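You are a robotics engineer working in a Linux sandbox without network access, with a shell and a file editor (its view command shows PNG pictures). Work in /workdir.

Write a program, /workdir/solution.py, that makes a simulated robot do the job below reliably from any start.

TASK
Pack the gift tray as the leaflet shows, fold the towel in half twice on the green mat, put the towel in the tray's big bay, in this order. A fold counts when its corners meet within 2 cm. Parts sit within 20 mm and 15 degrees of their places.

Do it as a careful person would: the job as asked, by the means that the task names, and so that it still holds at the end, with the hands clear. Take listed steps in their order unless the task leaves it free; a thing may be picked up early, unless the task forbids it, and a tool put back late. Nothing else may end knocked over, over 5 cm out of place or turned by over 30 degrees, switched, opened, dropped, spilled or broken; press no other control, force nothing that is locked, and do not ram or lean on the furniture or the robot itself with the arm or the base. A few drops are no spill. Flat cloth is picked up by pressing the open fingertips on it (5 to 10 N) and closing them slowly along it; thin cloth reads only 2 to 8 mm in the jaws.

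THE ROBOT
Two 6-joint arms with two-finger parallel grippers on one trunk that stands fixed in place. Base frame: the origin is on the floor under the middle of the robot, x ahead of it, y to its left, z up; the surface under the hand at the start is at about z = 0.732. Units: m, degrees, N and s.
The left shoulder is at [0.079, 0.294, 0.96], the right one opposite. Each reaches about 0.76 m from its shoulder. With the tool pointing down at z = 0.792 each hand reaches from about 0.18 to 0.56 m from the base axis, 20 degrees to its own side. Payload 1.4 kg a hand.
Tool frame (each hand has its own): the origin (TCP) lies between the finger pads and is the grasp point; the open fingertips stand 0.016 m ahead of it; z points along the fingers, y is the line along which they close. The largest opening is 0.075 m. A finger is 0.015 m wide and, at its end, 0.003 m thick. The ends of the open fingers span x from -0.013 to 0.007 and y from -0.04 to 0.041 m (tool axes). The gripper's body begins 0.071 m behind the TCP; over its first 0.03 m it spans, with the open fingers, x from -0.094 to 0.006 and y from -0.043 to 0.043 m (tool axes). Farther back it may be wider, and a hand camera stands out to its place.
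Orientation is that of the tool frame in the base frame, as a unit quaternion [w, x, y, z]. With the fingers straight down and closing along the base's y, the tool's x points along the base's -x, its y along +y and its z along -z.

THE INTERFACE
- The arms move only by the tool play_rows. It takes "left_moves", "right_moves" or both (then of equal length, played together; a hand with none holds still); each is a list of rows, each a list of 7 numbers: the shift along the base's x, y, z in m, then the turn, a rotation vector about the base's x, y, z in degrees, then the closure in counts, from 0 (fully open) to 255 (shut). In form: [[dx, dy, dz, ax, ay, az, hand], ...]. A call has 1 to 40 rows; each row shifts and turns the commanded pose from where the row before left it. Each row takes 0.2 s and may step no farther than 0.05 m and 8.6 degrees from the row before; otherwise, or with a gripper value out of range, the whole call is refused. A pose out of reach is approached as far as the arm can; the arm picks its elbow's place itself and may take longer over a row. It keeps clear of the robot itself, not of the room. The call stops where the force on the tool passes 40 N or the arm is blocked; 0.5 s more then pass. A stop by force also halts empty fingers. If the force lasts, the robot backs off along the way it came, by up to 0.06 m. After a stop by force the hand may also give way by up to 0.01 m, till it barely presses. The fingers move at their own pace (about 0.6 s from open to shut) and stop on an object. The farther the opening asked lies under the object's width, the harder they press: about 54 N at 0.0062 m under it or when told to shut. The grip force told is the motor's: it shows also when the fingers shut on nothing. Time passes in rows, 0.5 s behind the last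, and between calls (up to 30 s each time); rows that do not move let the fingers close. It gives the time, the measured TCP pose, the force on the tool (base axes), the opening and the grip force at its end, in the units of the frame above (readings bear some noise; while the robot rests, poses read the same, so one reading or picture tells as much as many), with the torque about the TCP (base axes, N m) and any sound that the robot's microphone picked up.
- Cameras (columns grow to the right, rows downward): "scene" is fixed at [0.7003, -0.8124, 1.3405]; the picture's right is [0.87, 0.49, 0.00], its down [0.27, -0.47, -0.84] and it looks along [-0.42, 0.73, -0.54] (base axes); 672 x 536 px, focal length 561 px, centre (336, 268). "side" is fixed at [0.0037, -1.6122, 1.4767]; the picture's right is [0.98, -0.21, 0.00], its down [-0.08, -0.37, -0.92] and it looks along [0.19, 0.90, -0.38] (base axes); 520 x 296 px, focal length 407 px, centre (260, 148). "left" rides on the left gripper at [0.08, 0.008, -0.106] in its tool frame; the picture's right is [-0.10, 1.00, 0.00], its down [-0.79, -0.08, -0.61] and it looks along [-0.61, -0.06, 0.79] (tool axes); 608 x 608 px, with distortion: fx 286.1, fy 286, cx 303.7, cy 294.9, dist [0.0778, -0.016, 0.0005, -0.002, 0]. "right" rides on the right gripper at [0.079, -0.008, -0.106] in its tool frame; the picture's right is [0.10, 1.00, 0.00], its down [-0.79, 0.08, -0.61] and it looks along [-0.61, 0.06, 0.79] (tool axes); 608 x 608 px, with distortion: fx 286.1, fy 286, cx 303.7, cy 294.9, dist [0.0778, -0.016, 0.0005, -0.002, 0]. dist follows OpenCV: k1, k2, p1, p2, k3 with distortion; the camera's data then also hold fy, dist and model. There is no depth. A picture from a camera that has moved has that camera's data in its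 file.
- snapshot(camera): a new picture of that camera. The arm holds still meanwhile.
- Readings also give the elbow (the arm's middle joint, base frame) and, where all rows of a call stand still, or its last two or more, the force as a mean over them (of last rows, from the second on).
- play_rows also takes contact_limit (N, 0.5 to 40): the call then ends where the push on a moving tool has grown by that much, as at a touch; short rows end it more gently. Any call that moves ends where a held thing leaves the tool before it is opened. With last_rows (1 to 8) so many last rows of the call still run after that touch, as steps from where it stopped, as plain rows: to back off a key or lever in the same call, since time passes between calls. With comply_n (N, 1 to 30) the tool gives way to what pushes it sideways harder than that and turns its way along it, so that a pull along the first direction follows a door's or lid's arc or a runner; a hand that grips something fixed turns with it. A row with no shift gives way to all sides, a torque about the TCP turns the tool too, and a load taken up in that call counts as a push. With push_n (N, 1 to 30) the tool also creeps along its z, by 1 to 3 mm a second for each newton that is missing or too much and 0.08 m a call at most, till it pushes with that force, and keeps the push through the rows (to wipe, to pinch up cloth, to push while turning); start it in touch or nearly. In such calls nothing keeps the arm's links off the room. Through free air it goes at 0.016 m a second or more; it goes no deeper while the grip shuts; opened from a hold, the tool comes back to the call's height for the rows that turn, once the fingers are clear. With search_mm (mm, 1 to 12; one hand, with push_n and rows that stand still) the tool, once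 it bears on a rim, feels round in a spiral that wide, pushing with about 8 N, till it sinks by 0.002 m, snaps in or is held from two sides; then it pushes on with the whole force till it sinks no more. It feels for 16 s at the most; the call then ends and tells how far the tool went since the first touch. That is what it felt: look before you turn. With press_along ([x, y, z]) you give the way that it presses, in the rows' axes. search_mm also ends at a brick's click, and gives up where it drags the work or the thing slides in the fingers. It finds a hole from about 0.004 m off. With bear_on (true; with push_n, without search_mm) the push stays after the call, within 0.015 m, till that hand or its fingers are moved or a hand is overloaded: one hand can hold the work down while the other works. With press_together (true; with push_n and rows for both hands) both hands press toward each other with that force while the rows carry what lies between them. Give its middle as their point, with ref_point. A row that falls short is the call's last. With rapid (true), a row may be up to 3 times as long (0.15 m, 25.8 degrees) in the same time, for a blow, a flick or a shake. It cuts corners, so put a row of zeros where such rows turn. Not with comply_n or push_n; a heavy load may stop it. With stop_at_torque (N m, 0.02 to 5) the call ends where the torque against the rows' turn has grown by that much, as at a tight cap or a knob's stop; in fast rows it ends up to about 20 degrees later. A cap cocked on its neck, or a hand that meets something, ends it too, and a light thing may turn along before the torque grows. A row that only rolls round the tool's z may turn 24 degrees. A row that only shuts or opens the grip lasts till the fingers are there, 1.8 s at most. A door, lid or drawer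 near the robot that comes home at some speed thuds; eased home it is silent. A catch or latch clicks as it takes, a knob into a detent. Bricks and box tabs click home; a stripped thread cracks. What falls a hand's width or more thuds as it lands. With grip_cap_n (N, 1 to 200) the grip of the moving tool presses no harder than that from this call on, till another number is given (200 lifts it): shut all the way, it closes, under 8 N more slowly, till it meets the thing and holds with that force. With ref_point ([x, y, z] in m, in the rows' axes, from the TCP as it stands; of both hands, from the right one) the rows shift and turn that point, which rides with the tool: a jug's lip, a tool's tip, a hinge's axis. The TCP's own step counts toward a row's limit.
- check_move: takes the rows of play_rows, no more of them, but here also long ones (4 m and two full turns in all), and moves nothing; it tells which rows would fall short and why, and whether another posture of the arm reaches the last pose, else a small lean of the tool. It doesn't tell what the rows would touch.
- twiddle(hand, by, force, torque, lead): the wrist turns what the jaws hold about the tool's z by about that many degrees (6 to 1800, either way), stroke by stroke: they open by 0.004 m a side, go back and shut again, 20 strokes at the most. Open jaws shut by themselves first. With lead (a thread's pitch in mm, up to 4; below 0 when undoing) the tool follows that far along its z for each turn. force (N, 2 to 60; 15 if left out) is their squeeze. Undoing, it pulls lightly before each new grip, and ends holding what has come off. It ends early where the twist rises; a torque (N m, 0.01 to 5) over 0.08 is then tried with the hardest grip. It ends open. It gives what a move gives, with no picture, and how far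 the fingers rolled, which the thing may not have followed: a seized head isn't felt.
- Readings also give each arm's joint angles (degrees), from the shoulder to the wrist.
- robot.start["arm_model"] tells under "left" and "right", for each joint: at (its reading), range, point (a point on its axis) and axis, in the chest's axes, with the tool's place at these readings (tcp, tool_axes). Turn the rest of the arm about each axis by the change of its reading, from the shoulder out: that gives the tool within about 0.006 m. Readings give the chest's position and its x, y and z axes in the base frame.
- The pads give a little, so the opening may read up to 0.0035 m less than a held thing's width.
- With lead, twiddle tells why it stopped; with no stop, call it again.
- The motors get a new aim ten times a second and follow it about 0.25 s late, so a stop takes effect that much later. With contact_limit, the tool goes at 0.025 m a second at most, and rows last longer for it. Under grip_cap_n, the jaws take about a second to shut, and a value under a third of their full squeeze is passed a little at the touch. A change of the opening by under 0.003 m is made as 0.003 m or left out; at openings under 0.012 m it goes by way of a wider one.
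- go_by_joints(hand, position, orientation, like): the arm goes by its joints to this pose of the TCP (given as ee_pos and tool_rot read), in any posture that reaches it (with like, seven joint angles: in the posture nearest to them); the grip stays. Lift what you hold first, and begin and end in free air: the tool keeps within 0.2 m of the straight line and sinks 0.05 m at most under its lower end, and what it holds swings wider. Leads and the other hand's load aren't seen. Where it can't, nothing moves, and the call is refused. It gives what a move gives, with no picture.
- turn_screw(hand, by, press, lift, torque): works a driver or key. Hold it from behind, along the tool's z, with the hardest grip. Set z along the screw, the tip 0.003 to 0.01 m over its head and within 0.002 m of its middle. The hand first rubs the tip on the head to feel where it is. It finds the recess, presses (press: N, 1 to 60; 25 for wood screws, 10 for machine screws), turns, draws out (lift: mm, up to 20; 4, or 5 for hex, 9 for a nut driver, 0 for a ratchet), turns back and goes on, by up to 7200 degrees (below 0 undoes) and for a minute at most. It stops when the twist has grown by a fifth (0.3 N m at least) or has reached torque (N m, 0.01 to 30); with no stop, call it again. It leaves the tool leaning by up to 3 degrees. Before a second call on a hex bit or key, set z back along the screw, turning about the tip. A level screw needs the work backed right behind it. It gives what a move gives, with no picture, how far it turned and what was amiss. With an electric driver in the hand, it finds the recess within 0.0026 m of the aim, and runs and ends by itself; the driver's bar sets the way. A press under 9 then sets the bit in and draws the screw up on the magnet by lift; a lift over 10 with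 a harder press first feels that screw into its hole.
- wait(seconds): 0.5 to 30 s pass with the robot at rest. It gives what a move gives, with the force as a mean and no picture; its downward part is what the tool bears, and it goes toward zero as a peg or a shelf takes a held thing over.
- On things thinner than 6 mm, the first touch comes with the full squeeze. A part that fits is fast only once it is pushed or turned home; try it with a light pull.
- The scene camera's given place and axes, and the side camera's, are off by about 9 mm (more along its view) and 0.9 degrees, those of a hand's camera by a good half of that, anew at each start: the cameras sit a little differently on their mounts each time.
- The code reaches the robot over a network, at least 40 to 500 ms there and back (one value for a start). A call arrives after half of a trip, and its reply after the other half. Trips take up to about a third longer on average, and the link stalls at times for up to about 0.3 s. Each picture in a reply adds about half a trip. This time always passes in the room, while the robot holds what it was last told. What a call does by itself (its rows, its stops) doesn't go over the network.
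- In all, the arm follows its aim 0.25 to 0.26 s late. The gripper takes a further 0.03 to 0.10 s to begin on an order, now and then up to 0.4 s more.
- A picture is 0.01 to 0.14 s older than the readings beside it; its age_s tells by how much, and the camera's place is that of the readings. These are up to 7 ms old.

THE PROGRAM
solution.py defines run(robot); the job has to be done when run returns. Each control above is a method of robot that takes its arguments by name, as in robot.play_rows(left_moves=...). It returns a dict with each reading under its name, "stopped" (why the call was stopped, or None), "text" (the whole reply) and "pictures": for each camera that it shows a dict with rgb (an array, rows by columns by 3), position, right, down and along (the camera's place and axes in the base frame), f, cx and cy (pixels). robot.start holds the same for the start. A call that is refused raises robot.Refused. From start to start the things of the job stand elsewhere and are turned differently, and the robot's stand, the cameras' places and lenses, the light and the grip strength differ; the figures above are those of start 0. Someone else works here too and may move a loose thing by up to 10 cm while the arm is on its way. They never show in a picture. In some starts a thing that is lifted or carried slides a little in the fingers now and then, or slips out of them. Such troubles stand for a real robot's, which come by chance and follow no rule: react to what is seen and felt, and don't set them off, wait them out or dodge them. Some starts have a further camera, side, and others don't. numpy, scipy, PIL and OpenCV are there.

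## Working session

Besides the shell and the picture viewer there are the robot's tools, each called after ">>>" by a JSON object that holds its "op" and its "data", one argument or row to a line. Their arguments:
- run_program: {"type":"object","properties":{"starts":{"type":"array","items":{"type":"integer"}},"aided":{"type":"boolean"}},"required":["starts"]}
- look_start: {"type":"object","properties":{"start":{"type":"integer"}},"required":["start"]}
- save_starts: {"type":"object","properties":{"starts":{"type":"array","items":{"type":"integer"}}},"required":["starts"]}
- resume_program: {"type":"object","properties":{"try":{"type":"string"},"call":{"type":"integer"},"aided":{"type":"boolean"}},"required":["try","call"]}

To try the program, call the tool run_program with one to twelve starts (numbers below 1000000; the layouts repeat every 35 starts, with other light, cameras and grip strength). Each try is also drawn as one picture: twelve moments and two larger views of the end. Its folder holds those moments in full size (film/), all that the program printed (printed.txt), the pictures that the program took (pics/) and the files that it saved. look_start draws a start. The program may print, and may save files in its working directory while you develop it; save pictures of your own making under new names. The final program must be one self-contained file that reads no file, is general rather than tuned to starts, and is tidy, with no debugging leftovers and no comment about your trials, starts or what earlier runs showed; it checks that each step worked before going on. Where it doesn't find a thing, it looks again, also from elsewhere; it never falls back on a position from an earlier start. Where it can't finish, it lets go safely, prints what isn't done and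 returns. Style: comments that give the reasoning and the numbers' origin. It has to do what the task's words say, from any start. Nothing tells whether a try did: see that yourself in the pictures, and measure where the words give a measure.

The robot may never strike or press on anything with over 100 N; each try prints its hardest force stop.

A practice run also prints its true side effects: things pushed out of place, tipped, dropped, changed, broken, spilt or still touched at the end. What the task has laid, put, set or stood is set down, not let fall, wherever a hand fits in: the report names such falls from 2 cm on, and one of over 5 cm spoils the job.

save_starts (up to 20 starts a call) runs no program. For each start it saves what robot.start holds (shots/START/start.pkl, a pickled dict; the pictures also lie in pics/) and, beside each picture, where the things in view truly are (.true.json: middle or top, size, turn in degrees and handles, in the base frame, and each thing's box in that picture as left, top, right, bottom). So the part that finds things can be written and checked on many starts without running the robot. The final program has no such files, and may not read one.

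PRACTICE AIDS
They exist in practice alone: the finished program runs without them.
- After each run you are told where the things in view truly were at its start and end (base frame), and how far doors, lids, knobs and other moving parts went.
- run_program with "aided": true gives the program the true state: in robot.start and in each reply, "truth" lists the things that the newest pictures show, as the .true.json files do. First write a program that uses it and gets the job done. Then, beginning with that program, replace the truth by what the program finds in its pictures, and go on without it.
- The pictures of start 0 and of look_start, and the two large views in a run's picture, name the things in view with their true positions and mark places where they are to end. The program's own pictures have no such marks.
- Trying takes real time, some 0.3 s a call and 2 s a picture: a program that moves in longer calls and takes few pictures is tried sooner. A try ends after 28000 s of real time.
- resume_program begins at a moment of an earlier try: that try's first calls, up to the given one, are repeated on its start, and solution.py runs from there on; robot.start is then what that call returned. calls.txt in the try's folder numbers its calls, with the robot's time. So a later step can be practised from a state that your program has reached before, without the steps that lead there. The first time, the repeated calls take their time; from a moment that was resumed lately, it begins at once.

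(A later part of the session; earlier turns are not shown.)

```bash
cd /workdir; cat src/c_parts.py src/d_space.py src/e_arms.py
```

```text
# ---------------------------------------------------------------------------------------------
# The parts: shapes (mm), grips, and their places as the leaflet shows them
# ---------------------------------------------------------------------------------------------

def rounded_box(half_x, half_y, low, high, radius):
    directions = unit(np.array([d for d in itertools.product((0, 1), repeat=3) if any(d)], float))
    corner = np.array([half_x, half_y, (high - low) / 2]) - radius + radius * directions
    return np.vstack([corner * signs for signs in itertools.product((-1, 1), repeat=3)]) + (
        0, 0, (low + high) / 2)


def turned_shape(*profile):
    """A body of revolution from (radius, height) pairs."""
    angles = np.radians(np.arange(0, 360, 15))
    return np.vstack([np.c_[r * np.cos(angles), r * np.sin(angles), np.full(len(angles), z)]
                      for r, z in profile])


# The right slide, toe towards +x, measured from its silhouettes. The sole: x, right and left edge.
SOLE = np.array([(-94.5, -6, 6), (-91, -17, 17), (-84, -23, 23), (-72, -26.5, 27), (-55, -28, 28.5),
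                 (-35, -28.5, 28.5), (-15, -31.5, 30.5), (10, -35, 35), (33, -37.5, 37.5),
                 (55, -35.5, 37), (70, -30.5, 33.5), (82, -22.5, 28), (90, -12, 21), (94.5, 1, 12)])
# Its side: height, and how far it is drawn in there.
SOLE_SIDE = np.array([(0, 4.5), (5, 1.5), (12, 0), (19, 0.5), (24, 3.5)])
# The strap's rear and front arch: x and y of the right foot, of the left foot, x and z of the top.
STRAP = np.array([(-17, -31, -17, 31, -13, 62), (58, -34, 52, 36, 47, 44)])


def slide_pieces(side):
    pieces = []
    for rows in (SOLE[:6], SOLE[5:8], SOLE[7:]):       # the waist is hollow, each stretch convex
        pieces.append(np.array([(x * (1 - inset / 94.5), y, z) for x, right, left in rows
                                for z, inset in SOLE_SIDE
                                for y in (right + inset * (left - right) / 56,
                                          left - inset * (left - right) / 56)]))
    across = (1 - np.cos(np.radians(np.arange(0, 181, 15)))) / 2
    rise = np.sin(np.radians(np.arange(0, 181, 15)))
    arches = []
    for x0, y0, x1, y1, top_x, top_z in STRAP:
        xs = x0 + (x1 - x0) * across
        arches.append(np.c_[xs + (top_x - (x0 + x1) / 2) * rise, y0 + (y1 - y0) * across,
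                            20 + (top_z - 20) * rise ** 0.8])
    return [("foam", piece * (1, side, 1)) for piece in pieces + [np.vstack(arches)]]


PINCH = np.array([0.0, 0.0, 0.010])       # 6 to 8 mm from the fingertip, whichever way it is tilted
WIDEST_GRIP = 0.069
# A hand that cannot stand square to a part takes it askew; the closing jaws then turn the part.
SKEWS, SKEW_COST = (0, -12, 12, -24, 24), 0.5


class Part:
    """A thing to be packed: convex pieces of one colour each, listed from the bottom up.

    A pinch is (x, y, z, heading of the hand, cost); `turns` are the turns about the vertical
    that leave the part looking as the leaflet shows it; `place` is its (x, y) in the tray.
    """

    def __init__(self, name, pieces, pinches, turns, place, soft=False):
        self.name, self.turns, self.soft = name, turns, soft
        self.pieces = [(colour, corners * 1e-3) for colour, corners in pieces]
        self.corners = np.vstack([corners for _, corners in self.pieces])
        self.middle = (self.corners.min(0) + self.corners.max(0)) / 2
        self.radius = np.linalg.norm(self.corners - self.middle, axis=1).max()
        self.colours = list(dict.fromkeys(colour for colour, _ in pieces))
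        self.place = np.array(place) * 1e-3
        self.faces = [spatial.ConvexHull(corners).equations for _, corners in self.pieces]
        cloud = box_surface(self.corners.min(0), self.corners.max(0), 0.012)
        self.surface = np.unique(self.corners[spatial.cKDTree(self.corners).query(cloud)[1]], axis=0)
        # A grip is the tool's pose in the part's frame: a pinch, with the hand turned by any
        # angle about the line along which it closes.
        tilts = np.array([pose(-tool_axes(0, tilt) @ PINCH, tool_axes(0, tilt)) for tilt in range(-180, 180, 3)])
        self.grips = np.vstack([flat_pose(x * 1e-3, y * 1e-3, z * 1e-3, heading) @ tilts
                                for x, y, z, heading, _ in pinches])
        self.grip_costs = np.repeat([pinch[-1] for pinch in pinches], len(tilts))
        self.hint = None         # about where it was last
        self.pose = None         # None while it is not known where the part lies

    def solids(self, frame=None):
        return [carry(self.pose if frame is None else frame, corners) for _, corners in self.pieces]

    def is_near(self, frame, distance, angle):
        """Whether the part lies as in this frame, or turned so that it looks the same."""
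        gaps = [gap(self.pose, frame @ flat_pose(0, 0, 0, turn - self.turns[0])) for turn in self.turns]
        return any(d < distance and a < angle for d, a in gaps)

    @functools.lru_cache(maxsize=None)
    def width(self, grip):
        """The opening at which the pads meet the part; infinite if more than the pads would."""
        tool = self.grips[grip]
        body, pads = carry(tool, GRIPPER_POINTS), carry(tool, hand_points(0.0)[len(GRIPPER_POINTS):] * (1, 0, 1))
        extent = 0.0
        for faces in self.faces:
            if (body @ faces[:, :3].T + faces[:, 3]).max(1).min() < 0.002:
                return math.inf
            # Where the lines through the pads, along which they close, enter and leave the piece.
            slopes = faces[:, :3] @ tool[:3, 1] + 1e-9
            cuts = -(pads @ faces[:, :3].T + faces[:, 3]) / slopes
            low, high = cuts[:, slopes < 0].max(1), cuts[:, slopes > 0].min(1)
            extent = max(extent, np.max(np.maximum(-low, high), where=low < high, initial=0.0))
        return 2 * extent if 2 * extent <= WIDEST_GRIP else math.inf


def box_pinches(half_x, half_y, heights):
    """Across the length or the width, at the middle or, to reach further, nearer one end."""
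    pinches = []
    for heading, along in ((0, half_x), (90, half_y), (180, half_x), (270, half_y)):
        for share, (z, cost), skew in itertools.product((0, 0.35, 0.65), heights, SKEWS):
            x, y, _ = rot_z(heading) @ (-share * along, 0, 0)
            pinches.append((x, y, z, heading + skew, cost + 5 * share + abs(skew) * SKEW_COST))
    return pinches


def make_parts():
    """The parts in the leaflet's order. The tray's x points from the slides' heels to their toes."""
    # A slide is held by its sole, as near the strap (and its centre of weight) as the hand fits.
    waist = [(x, 0, 14, heading + skew, abs(x + 26) / 12 + abs(skew) * SKEW_COST)
             for x in (-10, -18, -26, -36, -48, -60, -72) for heading in (0, 180) for skew in SKEWS]
    waist += [(18, 0, 42, heading, 6) for heading in (90, 270)]
    soap = [("soap", rounded_box(30, 21, 0, 26, 4.5)), ("label", rounded_box(28, 11.5, 25.6, 26, 0))]
    brush = [("red", rounded_box(30, 17, 0, 12, 3)), ("bristles", rounded_box(26, 13.5, 12, 26, 0))]
    bottle = [("yellow", turned_shape((15, 0), (16, 1), (16, 52), (10, 59))),
              ("cap", turned_shape((10, 59), (10, 73)))]
    round_body = [(0, 0, z, heading, cost) for z, cost in ((45, 0), (30, 1))
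                  for heading in range(0, 360, 15)]
    return [Part("left slide", slide_pieces(-1), waist, [0], (-30, -50), soft=True),
            Part("right slide", slide_pieces(1), waist, [0], (-30, -134), soft=True),
            Part("soap", soap, box_pinches(30, 21, ((14, 0), (20, 0.5))), [90, 270], (102, -43)),
            Part("brush", brush, box_pinches(30, 17, ((11, 0),)), [90, 270], (102, -114)),
            Part("bottle", bottle, round_body, range(0, 360, 15), (102, -157))]


# ---------------------------------------------------------------------------------------------
# Free space
# ---------------------------------------------------------------------------------------------

# The gripper's body and its camera (tool axes), each with 3 mm to spare.
GRIPPER_POINTS = np.vstack([box_surface((-0.097, -0.046, -0.104), (0.009, 0.046, -0.055), 0.018),
                            box_surface((0.065, -0.026, -0.131), (0.105, 0.026, -0.093), 0.014)])
# The wrist's motors and the links are 34 mm in radius at most; balls of 44 mm stand in for them.
LINK_BALL = 0.044 * unit(box_surface((-1, -1, -1), (1, 1, 1), 1.5))


@functools.lru_cache(maxsize=None)
def hand_points(opening):
    """Points on the fingers and the gripper, in the tool frame."""
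    levels = np.arange(FINGERTIP_Z, -0.072, -0.003)
    points = [GRIPPER_POINTS]
    for side in (-1, 1):
        corners = finger_points(opening, side).reshape(len(FINGER_Z), -1)
        corners = np.array([np.interp(-levels, -FINGER_Z, column) for column in corners.T])
        corners = corners.T.reshape(-1, 4, 3)
        points += [corners.reshape(-1, 3), corners[::2, :2].mean(1), corners[::2, 2:].mean(1)]
    return np.vstack(points)


def link_points(hand, joints):
    """Points around the forearm and the wrist."""
    tool, points, axes = arm_chain(hand, joints)
    elbow, pitch, wrist = points[2:5]
    outward = -MIRROR[hand] * axes[4]       # the fifth joint's housing juts out this way
    centres = [elbow + (pitch - elbow) * share for share in (0, 0.25, 0.5, 0.75)]
    centres += [pitch + 0.012 * axes[3], pitch - 0.012 * axes[3], wrist,
                wrist + 0.04 * tool[:3, 2], wrist + 0.075 * outward]
    return (np.array(centres)[:, None] + LINK_BALL).reshape(-1, 3)


FINE_GRID = Grid((0.1, -0.8), (0.9, 0.75), 0.001)
# The platform on which the arms stand, and their feet, as far as the robot keeps clear of them.
ROBOT_SOLIDS = [box_corners((0.0, -0.43, 0.79), (0.165, 0.43, 0.85)),
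                box_corners((0.0, 0.24, 0.85), (0.135, 0.36, 1.0)),
                box_corners((0.0, -0.36, 0.85), (0.135, -0.24, 1.0))]
# The tray's floor, its four walls and its two dividers (mm, from the middle of its floor).
TRAY_SOLIDS = [box_corners(low, high) * 1e-3 for low, high in (
    ((-135, -185, -5), (135, 185, 0)),
    ((-135, -185, 0), (-130, 185, 31)), ((130, -185, 0), (135, 185, 31)),
    ((-135, -185, 0), (135, -180, 31)), ((-135, 180, 0), (135, 185, 31)),
    ((-135, -4.5, 0), (135, 0, 31)), ((70, -185, 0), (74, 0, 31)))]
# Another job's things, up to 62 mm high, lie from 5 cm to the right of the tray on.
NEIGHBOURS = box_corners((-0.2, -0.6, 0), (0.2, -0.235, 0.065))
TOWEL_HALF = np.array([0.131, 0.191])
TOWEL_Z = 0.7365


class Space:
    """The room as a map of heights, with convex solids standing in it."""

    def __init__(self, solids):
        self.heights = np.full(FINE_GRID.shape, TABLE_Z, np.float32)
        for corners in solids:
            low, high = FINE_GRID.index(corners.min(0)), FINE_GRID.index(corners.max(0))
            window = np.s_[low[0]:high[0] + 1, low[1]:high[1] + 1]
            cells = FINE_GRID.points[window]
            covered = np.zeros(cells.shape[:2], np.uint8)
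            fill_hull(covered, (corners[:, :2] - cells[0, 0])[:, ::-1] / FINE_GRID.cell, 1)
            faces = spatial.ConvexHull(corners).equations
            faces = faces[faces[:, 2] > 0.1]
            tops = (-(cells @ faces[:, :2].T + faces[:, 3]) / faces[:, 2]).min(-1)
            self.heights[window] = np.maximum(self.heights[window], covered * tops)
        self.widened = {}

    def headroom(self, points, margin):
        """How far the lowest of the points stays above whatever is within `margin` of it."""
        if margin not in self.widened:
            self.widened[margin] = cv2.dilate(self.heights, disc(round(margin / FINE_GRID.cell)))
        return (points[..., 2] - self.widened[margin][FINE_GRID.index(points)]).min()


# ---------------------------------------------------------------------------------------------
# Moving the arms
# ---------------------------------------------------------------------------------------------

ROW_SHIFT, ROW_TURN = 0.040, 7.0     # per row at full pace, safely under 0.05 m and 8.6 degrees
TRAVEL_MARGIN = 0.010                # the hand trails its path by about this much at full pace


def joint_line(*corners):
    """Joint angles along straight lines between the corners, at most 2 degrees apart."""
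    return np.vstack([np.linspace(a, b, 2 + int(np.abs(b - a).max() / 2))
                      for a, b in zip(corners, corners[1:])])


def pose_line(*corners):
    """Poses along straight lines between the corners, at most 8 mm and 3 degrees apart."""
    poses = [corners[0]]
    for a, b in zip(corners, corners[1:]):
        distance, angle = gap(a, b)
        count = 1 + int(max(distance / 0.008, angle / 3))
        poses += [blend(a, b, k / count) for k in range(1, count + 1)]
    return poses


class Arms:
    """Both arms, commanded in true coordinates.

    Every move is reckoned from where the readings put the arm, so errors of tracking never add up.
    """

    def __init__(self, robot):
        self.robot = robot
        self.calibration = Calibration()
        self.joints, self.opening, self.force = {}, {}, {}
        self.slack = {hand: np.zeros(6) for hand in HANDS}
        self.asked_opening = {hand: OPEN for hand in HANDS}
        self.gains = {hand: np.ones(3) for hand in HANDS}      # each camera's white balance
        self.read(robot.start)

    def read(self, reply):
        for hand in HANDS:
            joints = np.delete(reply[hand + "_joint angles"], 2)
            moved = joints - self.joints.get(hand, joints)
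            self.slack[hand] = np.where(abs(moved) > 0.25, -BACKLASH * np.sign(moved), self.slack[hand])
            self.joints[hand] = joints
            self.opening[hand] = reply[hand + "_gripper_width"]
            self.force[hand] = np.array(reply[hand + "_contact_force"])

    def tool(self, hand):
        return self.calibration.true_tool(hand, self.joints[hand], self.slack[hand])

    def reach(self, hand, tools, room=1.0):
        """The joint angles along a run of tool poses; None if the arm cannot follow it."""
        path = []
        for tool in tools:
            joints = self.calibration.joints_for(hand, tool)
            if joint_room(joints) < room or (path and np.abs(joints - path[-1]).max() > 60):
                return None
            path.append(joints)

    def headroom(self, hand, joints, space, margin, opening, load=()):
        """How far the arm, and a load given in tool axes, stay above things within the margin."""
        tool = self.calibration.true_tool(hand, joints)
        links = carry(tool @ inverse(arm_chain(hand, joints)[0]), link_points(hand, joints))
        own = np.vstack([hand_points(round(opening, 3)), np.reshape(load, (-1, 3))])
        return space.headroom(np.vstack([carry(tool, own), links]), margin)

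    def is_free(self, hand, path, space, opening, load=()):
        """Whether a path keeps its distance, which may shrink within 6 degrees of its ends."""
        from_ends = np.minimum(np.abs(path - path[0]).max(1), np.abs(path - path[-1]).max(1))
        for k in np.argsort(np.arange(len(path)) % 5, kind="stable"):     # coarse first
            margin = TRAVEL_MARGIN if from_ends[k] > 6 else 0.0
            if from_ends[k] > 1 and self.headroom(hand, path[k], space, margin, opening, load) < margin:
                return False
        return True

    def send(self, poses, openings, **options):
        """Play rows through the given poses (as the robot reads them); tells why it stopped."""
        rows = {}
        for hand, run in poses.items():
            closures = np.interp(openings[hand], (0, OPEN), (255, 0))
            rows[hand] = [[*map(float, b[:3, 3] - a[:3, 3]),
                           *map(float, rotation_vector(b[:3, :3] @ a[:3, :3].T)), round(closure)]
                          for a, b, closure in zip(run, run[1:], map(float, closures))]
            self.asked_opening[hand] = openings[hand][-1]
        for first in range(0, max(map(len, rows.values())), 40):
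            reply = self.robot.play_rows(
                **{hand + "_moves": rows[hand][first:first + 40] for hand in rows}, **options)
            self.read(reply)
            if reply["stopped"]:
                return reply["stopped"]
        return None

    def follow(self, paths, pace=1.0, opening=None, **options):
        """Follow joint paths of equal length, starting and ending gently."""
        paths = {hand: np.vstack([self.joints[hand], path]) for hand, path in paths.items()}
        steps = []
        for hand, path in paths.items():
            poses = [arm_chain(hand, joints)[0] for joints in path]
            gaps = np.array([gap(a, b) for a, b in zip(poses, poses[1:])])
            steps.append((gaps / (ROW_SHIFT, ROW_TURN)).max(1) / pace + 1e-9)
        progress = np.r_[0, np.max(steps, axis=0).cumsum()]
        rows = np.r_[0, 0.5, np.ones(int(progress[-1])), 0.5, 0].cumsum()    # a last row to settle
        rows *= progress[-1] / rows[-1]
        poses, openings = {}, {}
        for hand, path in paths.items():
            joints = np.array([np.interp(rows, progress, column) for column in path.T]).T
            poses[hand] = [arm_chain(hand, row)[0] for row in joints]
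            openings[hand] = [self.asked_opening[hand] if opening is None else opening] * (len(rows) - 1)
        return self.send(poses, openings, **options)

    def move(self, runs, pace=0.5, **options):
        """Take each tool in a straight line through its poses; tells why it stopped."""
        count = max(len(pose_line(self.tool(hand), run[0])) for hand, run in runs.items())
        paths = {}
        for hand, run in runs.items():
            lead_in = [blend(self.tool(hand), run[0], k / count) for k in range(1, count)]
            paths[hand] = self.reach(hand, lead_in + list(run), room=-3.0)
            if paths[hand] is None:
                raise Trouble(f"the {hand} arm cannot reach where it should go")
        return self.follow(paths, pace, **options)

    def settle(self, hand, goal, tolerance=0.001, tries=3, **options):
        """Go straight to a pose, and go on while friction leaves the tool short of it."""
        for _ in range(tries):
            distance, angle = gap(self.tool(hand), goal)
            if distance < tolerance and angle < 1.5:
                break
            stopped = self.move({hand: [goal]}, **options)
            if stopped:
                return stopped
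        return None

    def grip(self, hands, opening, rows=1, **options):
        """Change the opening over a number of rows while the hands stand still."""
        return self.send({hand: [np.eye(4)] * (rows + 1) for hand in hands},
                         {hand: np.linspace(self.asked_opening[hand], opening, rows + 1)[1:]
                          for hand in hands}, **options)

    def route(self, hand, goal, space, opening):
        """A free joint path to the goal: straight if possible, else with the arm drawn up."""
        start = self.joints[hand]

        def raised(joints, angle):
            joints = joints + np.array([0, -1.0, 0.3, 0.4, 0, 0]) * angle
            return np.clip(joints, JOINT_RANGE[:, 0] + 2, JOINT_RANGE[:, 1] - 2)

        detours = [[]] + [[raised((start + goal) / 2, angle)] for angle in (8, 16)]
        detours += [[raised(start, angle), raised(goal, angle)] for angle in (8, 16, 28)]
        detours += [[raised(start, angle), PARKED[hand], raised(goal, angle)] for angle in (8, 20)]
        paths = (joint_line(start, *detour, goal) for detour in detours)
        return next((path for path in paths if self.is_free(hand, path, space, opening)), None)

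    def travel(self, hand, goal, space, opening=OPEN):
        """Take the empty hand through free air to these joint angles."""
        if np.abs(goal - self.joints[hand]).max() < 1 and abs(opening - self.opening[hand]) < 0.004:
            return
        path = self.route(hand, goal, space, max(opening, self.opening[hand]))
        if path is None:
            raise Trouble(f"the {hand} arm finds no free way")
        if self.follow({hand: path}, opening=opening):
            raise Trouble(f"the {hand} arm was stopped on its way")

    def picture(self, hand):
        view = View(self.robot.snapshot(camera=hand)["pictures"][hand], hand, self.joints[hand],
                    self.slack[hand], self.opening[hand])
        return self.prepare(view)

    def prepare(self, view):
        view.classify(self.gains[view.hand])
        view.mask_hand(self.calibration.mount(view.hand))
        self.calibration.locate(view)
        return view


def posture(hand, x, y, z, heading, tilt, bank):
    return solve_arm(hand, pose((x, y, z), tool_axes(heading, tilt, bank)))


# Out of the other arm's way and high above everything, in front of the own shoulder.
PARKED = {"left": posture("left", 0.29, 0.31, 0.97, 0, 5, 0),
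          "right": posture("right", 0.28, -0.42, 0.97, -25, 5, 0)}

# Where the arms look from before anything is known (x, y, z, heading, tilt, bank): high and near
# the robot. Together these views cover the table and turn every joint both ways.
SURVEY = {"left": [(0.42, 0.30, 1.02, 25, 25, 0), (0.44, 0.20, 1.00, -10, 25, 0),
                   (0.48, 0.29, 0.93, -35, 15, -10), (0.45, 0.06, 0.86, -65, 25, -20),
                   (0.23, 0.03, 0.87, -10, 15, -10), (0.34, 0.20, 1.00, -45, 40, 5),
                   (0.23, 0.23, 0.87, 5, -25, -20), (0.30, 0.26, 0.97, 30, 0, 0)],
          "right": [(0.42, -0.15, 1.00, 10, 25, 0), (0.46, 0.00, 0.98, 95, 35, 0),
                    (0.32, -0.21, 0.92, 95, 10, -30), (0.34, -0.33, 0.87, 70, 30, 15),
                    (0.42, -0.54, 0.90, 35, 15, 0), (0.40, -0.42, 1.00, -15, 20, 0),
                    (0.30, -0.24, 0.88, -65, -5, 30)]}
```

```bash
cd /workdir; cat src/f_survey.py src/g_sight.py
```

```text
# ---------------------------------------------------------------------------------------------
# Getting to know the workplace
# ---------------------------------------------------------------------------------------------

MAT_COLOUR = np.array([77.0, 111.0, 88.0])     # the mat in white light: every camera's reference
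COARSE_TO_FINE = (30, 30, 20, 15, 10, 6, 4, 3, 2, 1.5, 1, 1, 1)
LEAFLET_HALF = np.array([0.0965, 0.210])      # its footprint; it leans back and is 0.265 high
LEAFLET = np.array([(x, y, z) for y in (-0.222, 0.222)       # with 12 mm to spare all round
                    for x, z in ((-0.114, 0), (0.0, 0.275), (0.04, 0.275), (0.109, 0))])


def look_around(arms, places):
    views = []
    for hand in HANDS:
        for place in places[hand]:
            if arms.follow({hand: joint_line(arms.joints[hand], posture(hand, *place))}):
                raise Trouble(f"the {hand} arm was stopped while looking around")
            views.append(arms.picture(hand))
        arms.follow({hand: joint_line(arms.joints[hand], PARKED[hand])})
    return views


def calibrate(arms, views):
    """Calibrate from scratch on these views; tells whether mat and tray were found and fit."""
    calibration = arms.calibration = Calibration()
    for hand in HANDS:
        own = [view for view in views if view.hand == hand]
        green = np.vstack([view.colours[opened(view.green & view.clear, 2)] for view in own])
        if len(green) < 2000:
            return False
        arms.gains[hand] = arms.gains[hand] * MAT_COLOUR / np.median(green, axis=0)
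        calibration.set_mount(hand, *fit_mount(hand, own))
        for view in own:
            arms.prepare(view)
    mat = find_rectangle(TABLE_GRID.gather(views, MAT_Z, lambda v: 1.0 * v.green - v.table), MAT_HALF)
    calibration.state[Calibration.MAT] = mat * (1e3, 1e3, 1)
    # The mat alone settles the arms well enough to look for the tray; then both count.
    typical, spread = calibration.state.copy(), calibration.covariance.copy()
    calibration.refine(views, COARSE_TO_FINE, with_tray=False)
    typical[Calibration.TRAY] = calibration.state[Calibration.TRAY] = rough_tray(views)
    calibration.covariance = spread
    return all(map(fits_well, calibration.refine(views, COARSE_TO_FINE[3:], expected=typical)))


def rough_tray(views):
    """The tray is where wood is seen and no view shows the table or the mat."""
    evidence = TABLE_GRID.gather(views, 0.75, lambda v: 1.0 * v.wood - 5 * opened(v.table | v.green, 2))
    return find_rectangle(evidence, TRAY_HALF) * (1e3, 1e3, 1)


def fits_well(misses):
    return len(misses) > 200 and np.median(misses) < 0.8


def find_surroundings(views, calibration):
    """The tall things next to the work, as convex solids: the leaflet, and the wall on the left.

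    Both stand where no view shows the table.
    """
    local = TABLE_GRID.local(calibration.mat)
    seen = TABLE_GRID.gather(views, TABLE_Z, lambda view: opened(view.table | view.green, 2)) > 0.5
    seen |= (np.abs(local) < MAT_HALF).all(-1)
    seen |= (np.abs(TABLE_GRID.local(calibration.tray)) < TRAY_HALF + 0.01).all(-1)
    beyond_mat = (local[..., 0] > MAT_HALF[0]) & (np.abs(local[..., 1]) < 0.6)
    # The leaflet faces the robot. What lies behind its ridge is hidden anyway and tells nothing.
    evidence = np.where(seen, -1.0, beyond_mat & (local[..., 0] < MAT_HALF[0] + LEAFLET_HALF[0] * 2.5))
    x, y, yaw = find_rectangle(evidence, LEAFLET_HALF, np.arange(-30, 31, 1.5))
    leaflet = carry(flat_pose(x, y, TABLE_Z, yaw), LEAFLET)
    # The wall runs along the mat's short side, where the share of table seen drops off.
    ys = local[seen & (np.abs(local[..., 0] - 0.08) < 0.25), 1]
    wall_y = max(np.arange(MAT_HALF[1] + 0.1, 0.8, 0.002),
                 key=lambda y: np.sum(np.sign(y - ys) * np.maximum(1 - np.abs(y - ys) / 0.04, 0)))
    wall = carry(calibration.mat, box_corners((-0.6, wall_y, 0), (0.7, wall_y + 0.4, 1)))
    return [leaflet, wall, carry(calibration.tray, NEIGHBOURS)]


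def survey(arms):
    """Look around and calibrate. Returns the views."""
    arms.follow({"right": joint_line(arms.joints["right"], PARKED["right"])})
    arms.follow({"left": joint_line(arms.joints["left"], PARKED["left"])})
    views = look_around(arms, SURVEY)
    if not calibrate(arms, views):
        # Look again, from a little higher and with the hands turned.
        views = look_around(arms, {hand: [(x, y, z + 0.02, heading - 10, tilt, bank)
                                          for x, y, z, heading, tilt, bank in SURVEY[hand]]
                                   for hand in HANDS})
        if not calibrate(arms, views):
            raise Trouble("the mat and the tray were not found")
    return views


# ---------------------------------------------------------------------------------------------
# Finding the parts in pictures
# ---------------------------------------------------------------------------------------------

# Each material's colour after white balance, as (red - green, green - blue) in shares of the
# brightness: a line from its purest to its most washed-out look, and how far off it may be.
COLOURS = {"table": ((0.19, -0.005), (0.015, 0.012), 0), "mat": ((-0.13, 0.09), (-0.06, 0.045), 0),
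           "cloth": ((-0.072, -0.067), (0.002, 0.009), 0), "wood": ((0.17, 0.17), (0.06, 0.10), 0),
           "grey": ((0.0, 0.005), (0.02, 0.035), 0),
           "foam": ((-0.12, -0.13), (-0.088, -0.086), 0.09),
           "soap": ((0.018, 0.038), (0.012, 0.026), 0.04), "label": ((-0.09, -0.083), (-0.03, -0.025), 0.06),
           "red": ((0.55, -0.01), (0.33, -0.015), 0.12), "bristles": ((0.45, 0.0), (0.025, 0.057), 0.04),
           "yellow": ((0.10, 0.35), (0.075, 0.24), 0.09), "cap": ((0.012, 0.032), (0.005, 0.018), 0.04)}
COLOUR_STEP = 0.015      # a colour nearer to one material by this much counts fully for it

# Large things are drawn from many points, as some of these may lie behind the camera.
TABLE_CLOUD = box_surface((-0.2, -0.8, -0.02), (0.49, 0.493, TABLE_Z - MAT_Z), 0.03)
MAT_CLOUD = box_surface((*-MAT_HALF, -0.002), (*MAT_HALF, 0.001), 0.02)
TRAY_CLOUDS = [box_surface(corners.min(0), corners.max(0), 0.02) for corners in TRAY_SOLIDS]


def colour_distance(hues, name):
    a, b = np.array(COLOURS[name][:2], np.float32)
    along = np.clip((hues - a) @ (b - a) / ((b - a) @ (b - a)), 0, 1)
    return np.linalg.norm(hues - a - along[..., None] * (b - a), axis=-1)


class Solid:
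    """A convex body that shows some of the materials."""

    def __init__(self, points, *materials):
        self.points, self.materials = points, materials

    def may_hide(self, eye, points):
        """It cannot if one of its faces has the eye and all the points on its outer side."""
        faces = spatial.ConvexHull(self.points).equations
        return not ((np.vstack([eye, points]) @ faces[:, :3].T + faces[:, 3]) > -0.002).all(0).any()


class Screen:
    """A view cast onto a plane through the scene: there, straight edges are straight again."""

    def __init__(self, view, frame, half, cell):
        self.grid = Grid(-np.ones(2) * half, np.ones(2) * half + cell / 2, cell)
        self.camera, self.to_plane = view.camera[:3, 3], inverse(frame)
        self.eye = carry(self.to_plane, self.camera)
        pixels = view.project(self.grid.points @ frame[:3, :2].T + frame[:3, 3])
        self.hues = -np.diff(sample(view.shares, pixels), axis=-1)
        self.clear = sample(view.clear.astype(np.float32), pixels) > 0.9

    def blank(self):
        return np.zeros(self.grid.shape, np.uint8)

    def paint(self, image, points, value):
        local = carry(self.to_plane, points) - self.eye
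        local = local[local[:, 2] < -0.01]
        if len(local) > 2:
            flat = self.eye[:2] - local[:, :2] * self.eye[2] / local[:, 2:]
            fill_hull(image, (flat - self.grid.low)[:, ::-1] / self.grid.cell, value)

    def weigh(self, part, solids, frame=None):
        """Per colour of the part, how far each cell speaks for it (+1) or for its background (-1).

        The solids are listed from back to front. Cells where one may hide the part count nothing.
        """
        behind, hidden = self.blank(), self.blank()
        for k, solid in enumerate(solids):
            hides = frame is not None and solid.may_hide(self.camera, carry(frame, part.surface))
            self.paint(hidden if hides else behind, solid.points, k + 1)
        kinds = [("grey",)] + [solid.materials for solid in solids]
        background = np.ones(self.grid.shape, np.float32)
        for name in {name for k in np.unique(behind) for name in kinds[k]}:
            cells = np.array([name in kind for kind in kinds])[behind]
            background[cells] = np.minimum(background[cells], colour_distance(self.hues[cells], name))
        self.clear &= hidden == 0
        self.evidence = [self.clear * np.clip(
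            (np.minimum(background, COLOURS[name][2]) - colour_distance(self.hues, name)) / COLOUR_STEP, -1, 1)
            for name in part.colours]
        return self

    def masks(self, part, frame):
        """The cells that each colour of the part would cover."""
        labels = self.blank()
        pieces = sorted(zip(part.solids(frame), part.pieces),
                        key=lambda piece: -np.linalg.norm(piece[0].mean(0) - self.camera))
        for corners, (colour, _) in pieces:
            self.paint(labels, corners, part.colours.index(colour) + 1)
        return [labels == k + 1 for k in range(len(part.colours))]

    def score(self, part, frame):
        """The evidence under the part's silhouette, as an area."""
        return sum(evidence[mask].sum() for evidence, mask in
                   zip(self.evidence, self.masks(part, frame))) * self.grid.cell ** 2

    def areas(self, part, frame):
        """The area of the part's silhouette that is in sight, and its whole area."""
        covered = np.any(self.masks(part, frame), axis=0)
        return np.array([(covered & self.clear).sum(), covered.sum()]) * self.grid.cell ** 2


def facing_screen(view, part, frame, solids):
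    middle = carry(frame, part.middle)
    towards = unit(view.camera[:3, 3] - middle)
    across = unit(np.cross(view.camera[:3, 1], towards))
    return Screen(view, pose(middle, np.c_[across, np.cross(towards, across), towards]),
                  1.2 * part.radius + 0.02, part.radius / 90).weigh(part, solids, frame)


def polish(part, frame, screens, axes, spreads):
    """The pose with the most evidence near this one, found by ever smaller steps.

    `spreads` tell how far the part may plausibly have shifted along (m) and turned about (degrees)
    each of the axes, which pass through its middle; 0 where it cannot have. Returns the pose and
    its score.
    """
    middle = carry(frame, part.middle)
    spreads = np.array(spreads, float)
    free = np.flatnonzero(spreads)
    units = np.r_[np.ones(3), np.ones(3) * math.degrees(1 / part.radius)]

    def moved(change):
        turn = rotation(axes @ change[3:])
        return pose(middle + axes @ change[:3] - turn @ middle, turn) @ frame

    @functools.lru_cache(maxsize=None)
    def merit(change):
        # Straying by a spread costs as much as missing a strip of 0.5 mm along the part.
        strain = np.sum((np.array(change)[free] / spreads[free]) ** 2) * 0.001 * part.radius
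        return sum(screen.score(part, moved(np.array(change))) for screen in screens) - strain

    singles = [sign * np.eye(6)[k] * units for k in free for sign in (1, -1)]
    pairs = [a + b for a, b in itertools.combinations(singles, 2) if not a @ b]
    best = np.zeros(6)
    for size in (0.004, 0.002, 0.001, 0.0005):
        for _ in range(12):
            before = best
            for steps in (singles, pairs):
                for step in steps if best is before else []:
                    best = max(best, np.round(best + size * step, 6), key=lambda change: merit(tuple(change)))
            if best is before:
                break
    return moved(best), merit(tuple(best))


def sweep(part, views, frames, reach, solids):
    """For poses that share their middle's x and y: each shifted to its best place within reach.

    On a level screen a shift of the part just shifts its silhouette, so one correlation tries all
    shifts. Returns the poses with their scores, the best first.
    """
    cell = max(part.radius / 25, reach / 50)
    steps = int(reach / cell)
    level = pose(carry(frames[0], part.middle))
    half = (int((part.radius + 0.04) / cell) + steps) * cell
    screens = [Screen(view, level, half, cell).weigh(part, solids) for view in views]
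    results = []
    for frame in frames:
        scores = sum(cv2.matchTemplate(evidence, mask[steps:-steps, steps:-steps].astype(np.float32), cv2.TM_CCORR)
                     * screen.eye[2] / np.linalg.norm(screen.eye)      # a slanted view is drawn out
                     for screen in screens for evidence, mask in zip(screen.evidence, screen.masks(part, frame)))
        best = np.unravel_index(scores.argmax(), scores.shape)
        results.append((shifted(frame, np.r_[(np.array(best) - steps) * cell, 0]), scores[best] * cell ** 2))
    return sorted(results, key=lambda result: -result[1])
```

```bash
cd /workdir; cat src/h_plan.py src/i_pack.py
```

```text
# ---------------------------------------------------------------------------------------------
# Planning how a part is moved
# ---------------------------------------------------------------------------------------------

HOVER = 0.060            # above the grip: the fingers are clear and the camera has the part in view
SAFE_Z = 0.835           # with the TCP this high, the fingertips clear the tallest part
RELEASE_SPARE = 0.004    # the jaws open this much wider than the part to let it go
# How much wider than the part the jaws open to take it, the margin kept to its neighbours, and
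# what settling for less costs.
APPROACHES = ((0.020, 0.006, 0.0), (0.014, 0.003, 1.5), (0.009, 0.002, 4.0), (0.006, 0.0, 7.0))
CARRY_LIFTS = (0.025, 0.045, 0.075, 0.095, 0.12)     # lowest first: what slips should not fall far
RELAY_COST = 3.0

Plan = collections.namedtuple("Plan", "cost hand grip opening goal")


class Scene:
    """Where things are, and the ways in which the arms can move a part among them."""

    def __init__(self, arms):
        self.arms = arms
        self.parts = make_parts()
        self.surroundings = []

    def solids(self, without=None):
        calibration = self.arms.calibration
        solids = [carry(calibration.tray, corners) for corners in TRAY_SOLIDS]
        solids.append(carry(calibration.mat, box_corners((*-MAT_HALF, -0.002), (*MAT_HALF, 0))))
        solids.append(carry(calibration.mat, box_corners((*-TOWEL_HALF, 0), (*TOWEL_HALF, TOWEL_Z - MAT_Z))))
        for part in self.parts:
            if part is not without and part.pose is not None:
                solids += part.solids()
        return solids

    def backdrop(self, without=None):
        """What the cameras see around a part, from back to front."""
        calibration = self.arms.calibration
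        solids = [Solid(carry(calibration.mat, TABLE_CLOUD), "table")]
        solids += [Solid(carry(calibration.mat, MAT_CLOUD), "mat", "cloth")]
        solids += [Solid(carry(calibration.tray, cloud), "wood") for cloud in TRAY_CLOUDS]
        for part in self.parts:
            if part is not without and part.pose is not None:
                solids += [Solid(corners, colour) for corners, (colour, _) in zip(part.solids(), part.pieces)]
        return solids

    def space(self, without=None):
        return Space(self.solids(without) + self.surroundings + ROBOT_SOLIDS)

    def look(self, hand):
        view = self.arms.picture(hand)
        self.arms.calibration.loosen_tray(1.0, 0.2)     # it slides easily when a part touches it
        self.arms.calibration.refine([view], (3, 2, 1, 1))
        return view

    def go(self, hand, joints, opening=OPEN):
        """Take one hand to these joint angles, the other having got out of its way."""
        space = self.space()
        for other in HANDS:
            if other != hand:
                self.arms.travel(other, PARKED[other], space)
        self.arms.travel(hand, joints, space, opening)

    def overhead(self, hand, tool):
        """Joint angles straight above a pose, if possible above all that may be put there."""
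        heights = np.arange(max(SAFE_Z - tool[2, 3], HOVER), HOVER - 0.01, -0.01)
        paths = (self.arms.reach(hand, [shifted(tool, height * UP)]) for height in [*heights, HOVER])
        return next(path[0] for path in paths if path is not None)

    def rise(self, hand, height):
        """Lift the hand straight up, as far as it can."""
        tools = [shifted(self.arms.tool(hand), step * UP) for step in np.arange(0.005, height + 0.001, 0.005)]
        tools = list(itertools.takewhile(lambda tool: self.arms.reach(hand, [tool], 0.0) is not None, tools))
        if tools:
            self.arms.move({hand: tools}, pace=0.3)

    def in_tray(self, frame):
        return (np.abs(carry(inverse(self.arms.calibration.tray), frame[:3, 3])[:2]) < TRAY_HALF).all()

    def is_packed(self, part):
        place = self.arms.calibration.tray @ flat_pose(*part.place, 0, part.turns[0])
        return part.is_near(place, 0.014, 10) and abs(part.pose[2, 3] - TRAY_FLOOR_Z) < 0.006

    def places(self, part):
        """The poses in the tray that look as the leaflet shows the part, with their costs.

        Where the hand does not fit in, a small part may be let go of askew or a few mm up.
        """
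        leeway = [(0, 0, 0, 0)]
        if len(part.turns) == 2:
            leeway += [(x, z, yaw, 3 + 0.5 * (z + abs(yaw)) - 0.2 * x)
                       for x, z, yaw in itertools.product((0, -3), (0, 3, 7), (0, -5, 5))]
        frames = [self.arms.calibration.tray @ flat_pose(*part.place + (x * 1e-3, 0), z * 1e-3, turn + yaw)
                  for x, z, yaw, _ in leeway for turn in part.turns]
        return np.array(frames), np.repeat([cost for *_, cost in leeway], len(part.turns)).astype(float)

    def relays(self, part):
        """Poses on the towel where one hand can leave a part for the other, with their costs."""
        frames, costs = [], []
        for x, y, yaw in itertools.product(np.arange(-0.09, 0.1, 0.03), np.arange(-0.15, 0.16, 0.05),
                                           range(0, 360, 20) if len(part.turns) < 4 else range(0, 360, 15)):
            frame = flat_pose(x, y, TOWEL_Z - MAT_Z, yaw)
            if (np.abs(carry(frame, part.corners)[:, :2]) < TOWEL_HALF - 0.012).all():
                frames.append(self.arms.calibration.mat @ frame)
                costs.append(5 * math.hypot(x, y))
        return np.array(frames), np.array(costs)

    def strain(self, hand, frames, grips):
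        """For each frame and grip, how awkward the arm's posture is; infinite if out of reach."""
        tools = frames[:, None] @ grips
        joints = self.arms.calibration.rough_joints(hand, tools)
        room = joint_room(joints)
        tilt = np.degrees(np.arcsin(np.clip(-tools[..., 2, 0], -1, 1)))
        cost = (((tilt - 18) / 20) ** 2 + (joints[..., 5] / 70) ** 2 + (tools[..., 2, 1] / 0.15) ** 2
                + 20 / np.maximum(room, 1))
        return np.where((room > 3) & (tools[..., 2, 2] < -0.5), cost, np.inf)

    def fits(self, hand, tool, opening, space, margin):
        """Whether the arm can come straight down to this pose, the jaws this far open."""
        path = self.arms.reach(hand, [tool, shifted(tool, HOVER * UP)])
        return path is not None and self.arms.headroom(hand, path[0], space, margin, opening) > 0.001

    def approach(self, hand, part, frame, grip, space):
        """The opening with which this grip can be taken, and its cost; None if it cannot."""
        width = part.width(grip)
        for spare, margin, cost in APPROACHES if width < OPEN else ():
            opening = min(width + spare, OPEN)
            if self.fits(hand, frame @ part.grips[grip], opening, space, margin):
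                return opening, cost + max(0.0, width - 0.061) * 500
        return None

    def releases(self, hand, part, frame, grip, space):
        """Whether there is room to set the part down there and to let go."""
        width = part.width(grip)
        return width < OPEN and self.fits(hand, frame @ part.grips[grip], width + RELEASE_SPARE, space, 0.0)

    def carry_path(self, hand, start, goal, load, width, space):
        """The lowest free way from above one tool pose to above another, as joint angles."""
        base = ARM_BASE[hand] * (1, 1, 0)
        bearings = [math.degrees(math.atan2(tool[1, 3] - base[1], tool[0, 3] - base[0]))
                    for tool in (start, goal)]
        ends = [inverse(pose(base, rot_z(bearing))) @ tool for bearing, tool in zip(bearings, (start, goal))]
        count = 6 + int(abs(bearings[1] - bearings[0]) / 2 + len(pose_line(*ends)) / 2)
        # The arm swings, and seen from it the tool goes in a line, bowed in or out if need be.
        # Swinging first takes the hand away from the wall; swinging last, from the leaflet.
        orders = (((0, 1), (0, 1)), ((0, 0.7), (0.35, 1)), ((0.35, 1), (0, 0.7)))
        for lift, bow, (swing, line) in itertools.product(CARRY_LIFTS, (0.0, -0.06, 0.06), orders):
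            tools = [pose(base + lift * UP, rot_z(np.interp(share, swing, bearings)))
                     @ shifted(blend(*ends, np.interp(share, line, (0, 1))),
                               (bow * math.sin(math.pi * share), 0, 0))
                     for share in np.linspace(0, 1, count)]
            if (joint_room(self.arms.calibration.rough_joints(hand, np.array(tools))) > 1).all():
                path = self.arms.reach(hand, tools, room=0.0)
                if path is not None and self.arms.is_free(hand, path, space, width, load):
                    return path
        return None

    def plan(self, hand, part, start, goals, goal_costs, space):
        """The cheapest way for one hand to move the part to one of the goals; None if none."""
        picks = self.strain(hand, start[None], part.grips)[0] + part.grip_costs
        grips = np.flatnonzero(picks < picks.min() + 20)
        if not len(grips) or not len(goals):
            return None
        costs = picks[grips] + self.strain(hand, goals, part.grips[grips]) + goal_costs[:, None]
        best, failures = None, 0
        for column in np.argsort(costs.min(0)):
            grip, ranking = grips[column], np.argsort(costs[:, column])
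            if costs[ranking[0], column] >= (best.cost if best else np.inf) or failures > 12:
                break
            approach = self.approach(hand, part, start, grip, space)
            for row in ranking[:20] if approach else []:
                cost, tool = costs[row, column] + approach[1], goals[row] @ part.grips[grip]
                if cost >= (best.cost if best else np.inf) or not self.releases(hand, part, goals[row], grip, space):
                    continue
                load = carry(inverse(part.grips[grip]), part.surface)
                if self.carry_path(hand, start @ part.grips[grip], tool, load, part.width(grip), space) is None:
                    failures += 1
                    break
                best = Plan(cost, hand, grip, approach[0], goals[row])
        return best

    def next_move(self, part):
        """Straight into the tray if the right hand can do that well, else by way of the towel."""
        space, (places, place_costs) = self.space(without=part), self.places(part)
        direct = self.plan("right", part, part.pose, places, place_costs, space)
        # The best grips for the last move tell what it would cost to go on from each relay.
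        square = np.flatnonzero(part.grip_costs < 4)
        endings = self.strain("right", places, part.grips[square]) + part.grip_costs[square] + place_costs[:, None]
        grips = {}
        for row, column in zip(*np.unravel_index(np.argsort(endings, axis=None), endings.shape)):
            if len(grips) == 24 or endings[row, column] > min(grips.values(), default=50) + 3:
                break
            if self.releases("right", part, places[row], square[column], space):
                grips.setdefault(square[column], endings[row, column])
        if not grips:
            return direct
        relays, costs = self.relays(part)
        costs += RELAY_COST + (self.strain("right", relays, part.grips[list(grips)]) + list(grips.values())).min(1)
        useful = costs < min(direct.cost if direct else np.inf, costs.min() + 6)
        plans = [self.plan(hand, part, part.pose, relays[useful], costs[useful], space) for hand in HANDS]
        return min((plan for plan in plans + [direct] if plan), default=None)


# ---------------------------------------------------------------------------------------------
# Packing the parts
# ---------------------------------------------------------------------------------------------

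FOAM_SQUEEZED = 0.54      # the full grip squeezes a foam slide to this share of its width


class Slip(Exception):
    """The part has left the jaws."""


class Move:
    """One part taken up and set down by one hand, with a look before every step."""

    def __init__(self, scene, part, plan):
        self.scene, self.arms, self.part, self.plan, self.hand = scene, scene.arms, part, plan, plan.hand
        self.grip, self.width = part.grips[plan.grip], part.width(plan.grip)
        self.held = inverse(self.grip)          # the part's pose in the tool frame
        self.squeezed = self.width * (FOAM_SQUEEZED if part.soft else 1.0)
        self.into_tray = scene.in_tray(plan.goal)
        self.planned_tray = self.arms.calibration.tray

    def goal(self):
        """The tool's pose for setting the part down; a place in the tray moves with the tray."""
        goal = self.plan.goal
        if self.into_tray:
            goal = self.arms.calibration.tray @ inverse(self.planned_tray) @ goal
        return goal @ inverse(self.held)

    def grasp(self):
        """Take the part, if it still lies as planned; tells whether the jaws hold it."""
        arms, scene, hand, part = self.arms, self.scene, self.hand, self.part
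        planned = part.pose
        scene.go(hand, scene.overhead(hand, planned @ self.grip), self.plan.opening)
        for height in (HOVER / 2, 0.0):
            if not scene.recheck(part, [scene.look(hand)]) or not part.is_near(planned, 0.008, 6):
                return False
            goal = shifted(part.pose @ self.grip, height * UP)
            # The first stroke must get near; else the fingers have landed on something.
            if arms.move({hand: [goal]}, pace=0.25) or gap(arms.tool(hand), goal)[0] > 0.012:
                return False
            arms.settle(hand, goal, pace=0.2, tries=2)
        if gap(arms.tool(hand), goal)[0] > 0.005:
            return False
        if not part.soft:
            arms.grip([hand], self.width - 0.002, rows=3)      # slowly, so as not to knock it
        for _ in range(3):
            if not arms.grip([hand], 0.0, rows=2):
                break
        return -0.008 < arms.opening[hand] - self.squeezed < 0.015

    def check(self, stopped=None):
        if self.arms.opening[self.hand] < self.squeezed / 2:
            raise Slip()
        return stopped

    def look(self):
        """See how the part sits in the jaws."""
        self.check()
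        self.held = self.scene.in_hand(self.part, self.held, self.scene.look(self.hand))

    def carry(self):
        arms, hand = self.arms, self.hand
        start = arms.tool(hand)
        self.check(arms.move({hand: [shifted(start, CARRY_LIFTS[0] * UP)]}, pace=0.25))
        self.look()
        path = self.scene.carry_path(hand, start, self.goal(), carry(self.held, self.part.surface),
                                     arms.opening[hand], self.scene.space(without=self.part))
        self.check(arms.move({hand: [arms.calibration.true_tool(hand, path[0])]}, pace=0.3))
        self.check(arms.follow({hand: path}, pace=0.5))

    def set_down(self):
        arms, hand = self.arms, self.hand
        self.look()
        goal = self.goal()
        above = shifted(goal, (arms.tool(hand)[2, 3] - goal[2, 3]) * UP)
        self.check(arms.settle(hand, above, pace=0.3))
        self.check(arms.move({hand: [shifted(goal, 0.008 * UP)]}, pace=0.2))
        self.check(arms.settle(hand, shifted(goal, -0.001 * UP), pace=0.15, tries=2))
        self.look()
        if self.part.name == "brush" and self.into_tray:
            arms.settle(hand, shifted(goal, 0.007 * arms.calibration.tray[:3, 1]), pace=0.1)

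    def withdraw(self, opening):
        self.arms.grip([self.hand], min(opening, OPEN), rows=2)
        self.scene.rise(self.hand, HOVER)

    def run(self):
        arms, hand, part = self.arms, self.hand, self.part
        if not self.grasp():
            if arms.tool(hand)[2, 3] < SAFE_Z - 0.01:
                self.withdraw(self.plan.opening)
            return
        try:
            self.carry()
            self.set_down()
        except Slip:
            part.pose, part.hint = None, arms.tool(hand)[:3, 3]
            self.scene.rise(hand, HOVER)
            return
        part.pose = arms.tool(hand) @ self.held
        self.withdraw(self.width + RELEASE_SPARE + 0.002)
        self.scene.recheck(part, [self.scene.look(hand)])


def pack(scene, part):
    for _ in range(8):
        if part.pose is None:
            scene.search(part)
        if scene.is_packed(part):
            return
        plan = scene.next_move(part)
        if plan is None:
            raise Trouble(f"no hand can take the {part.name}")
        Move(scene, part, plan).run()
    raise Trouble(f"the {part.name} did not get to its place")
```

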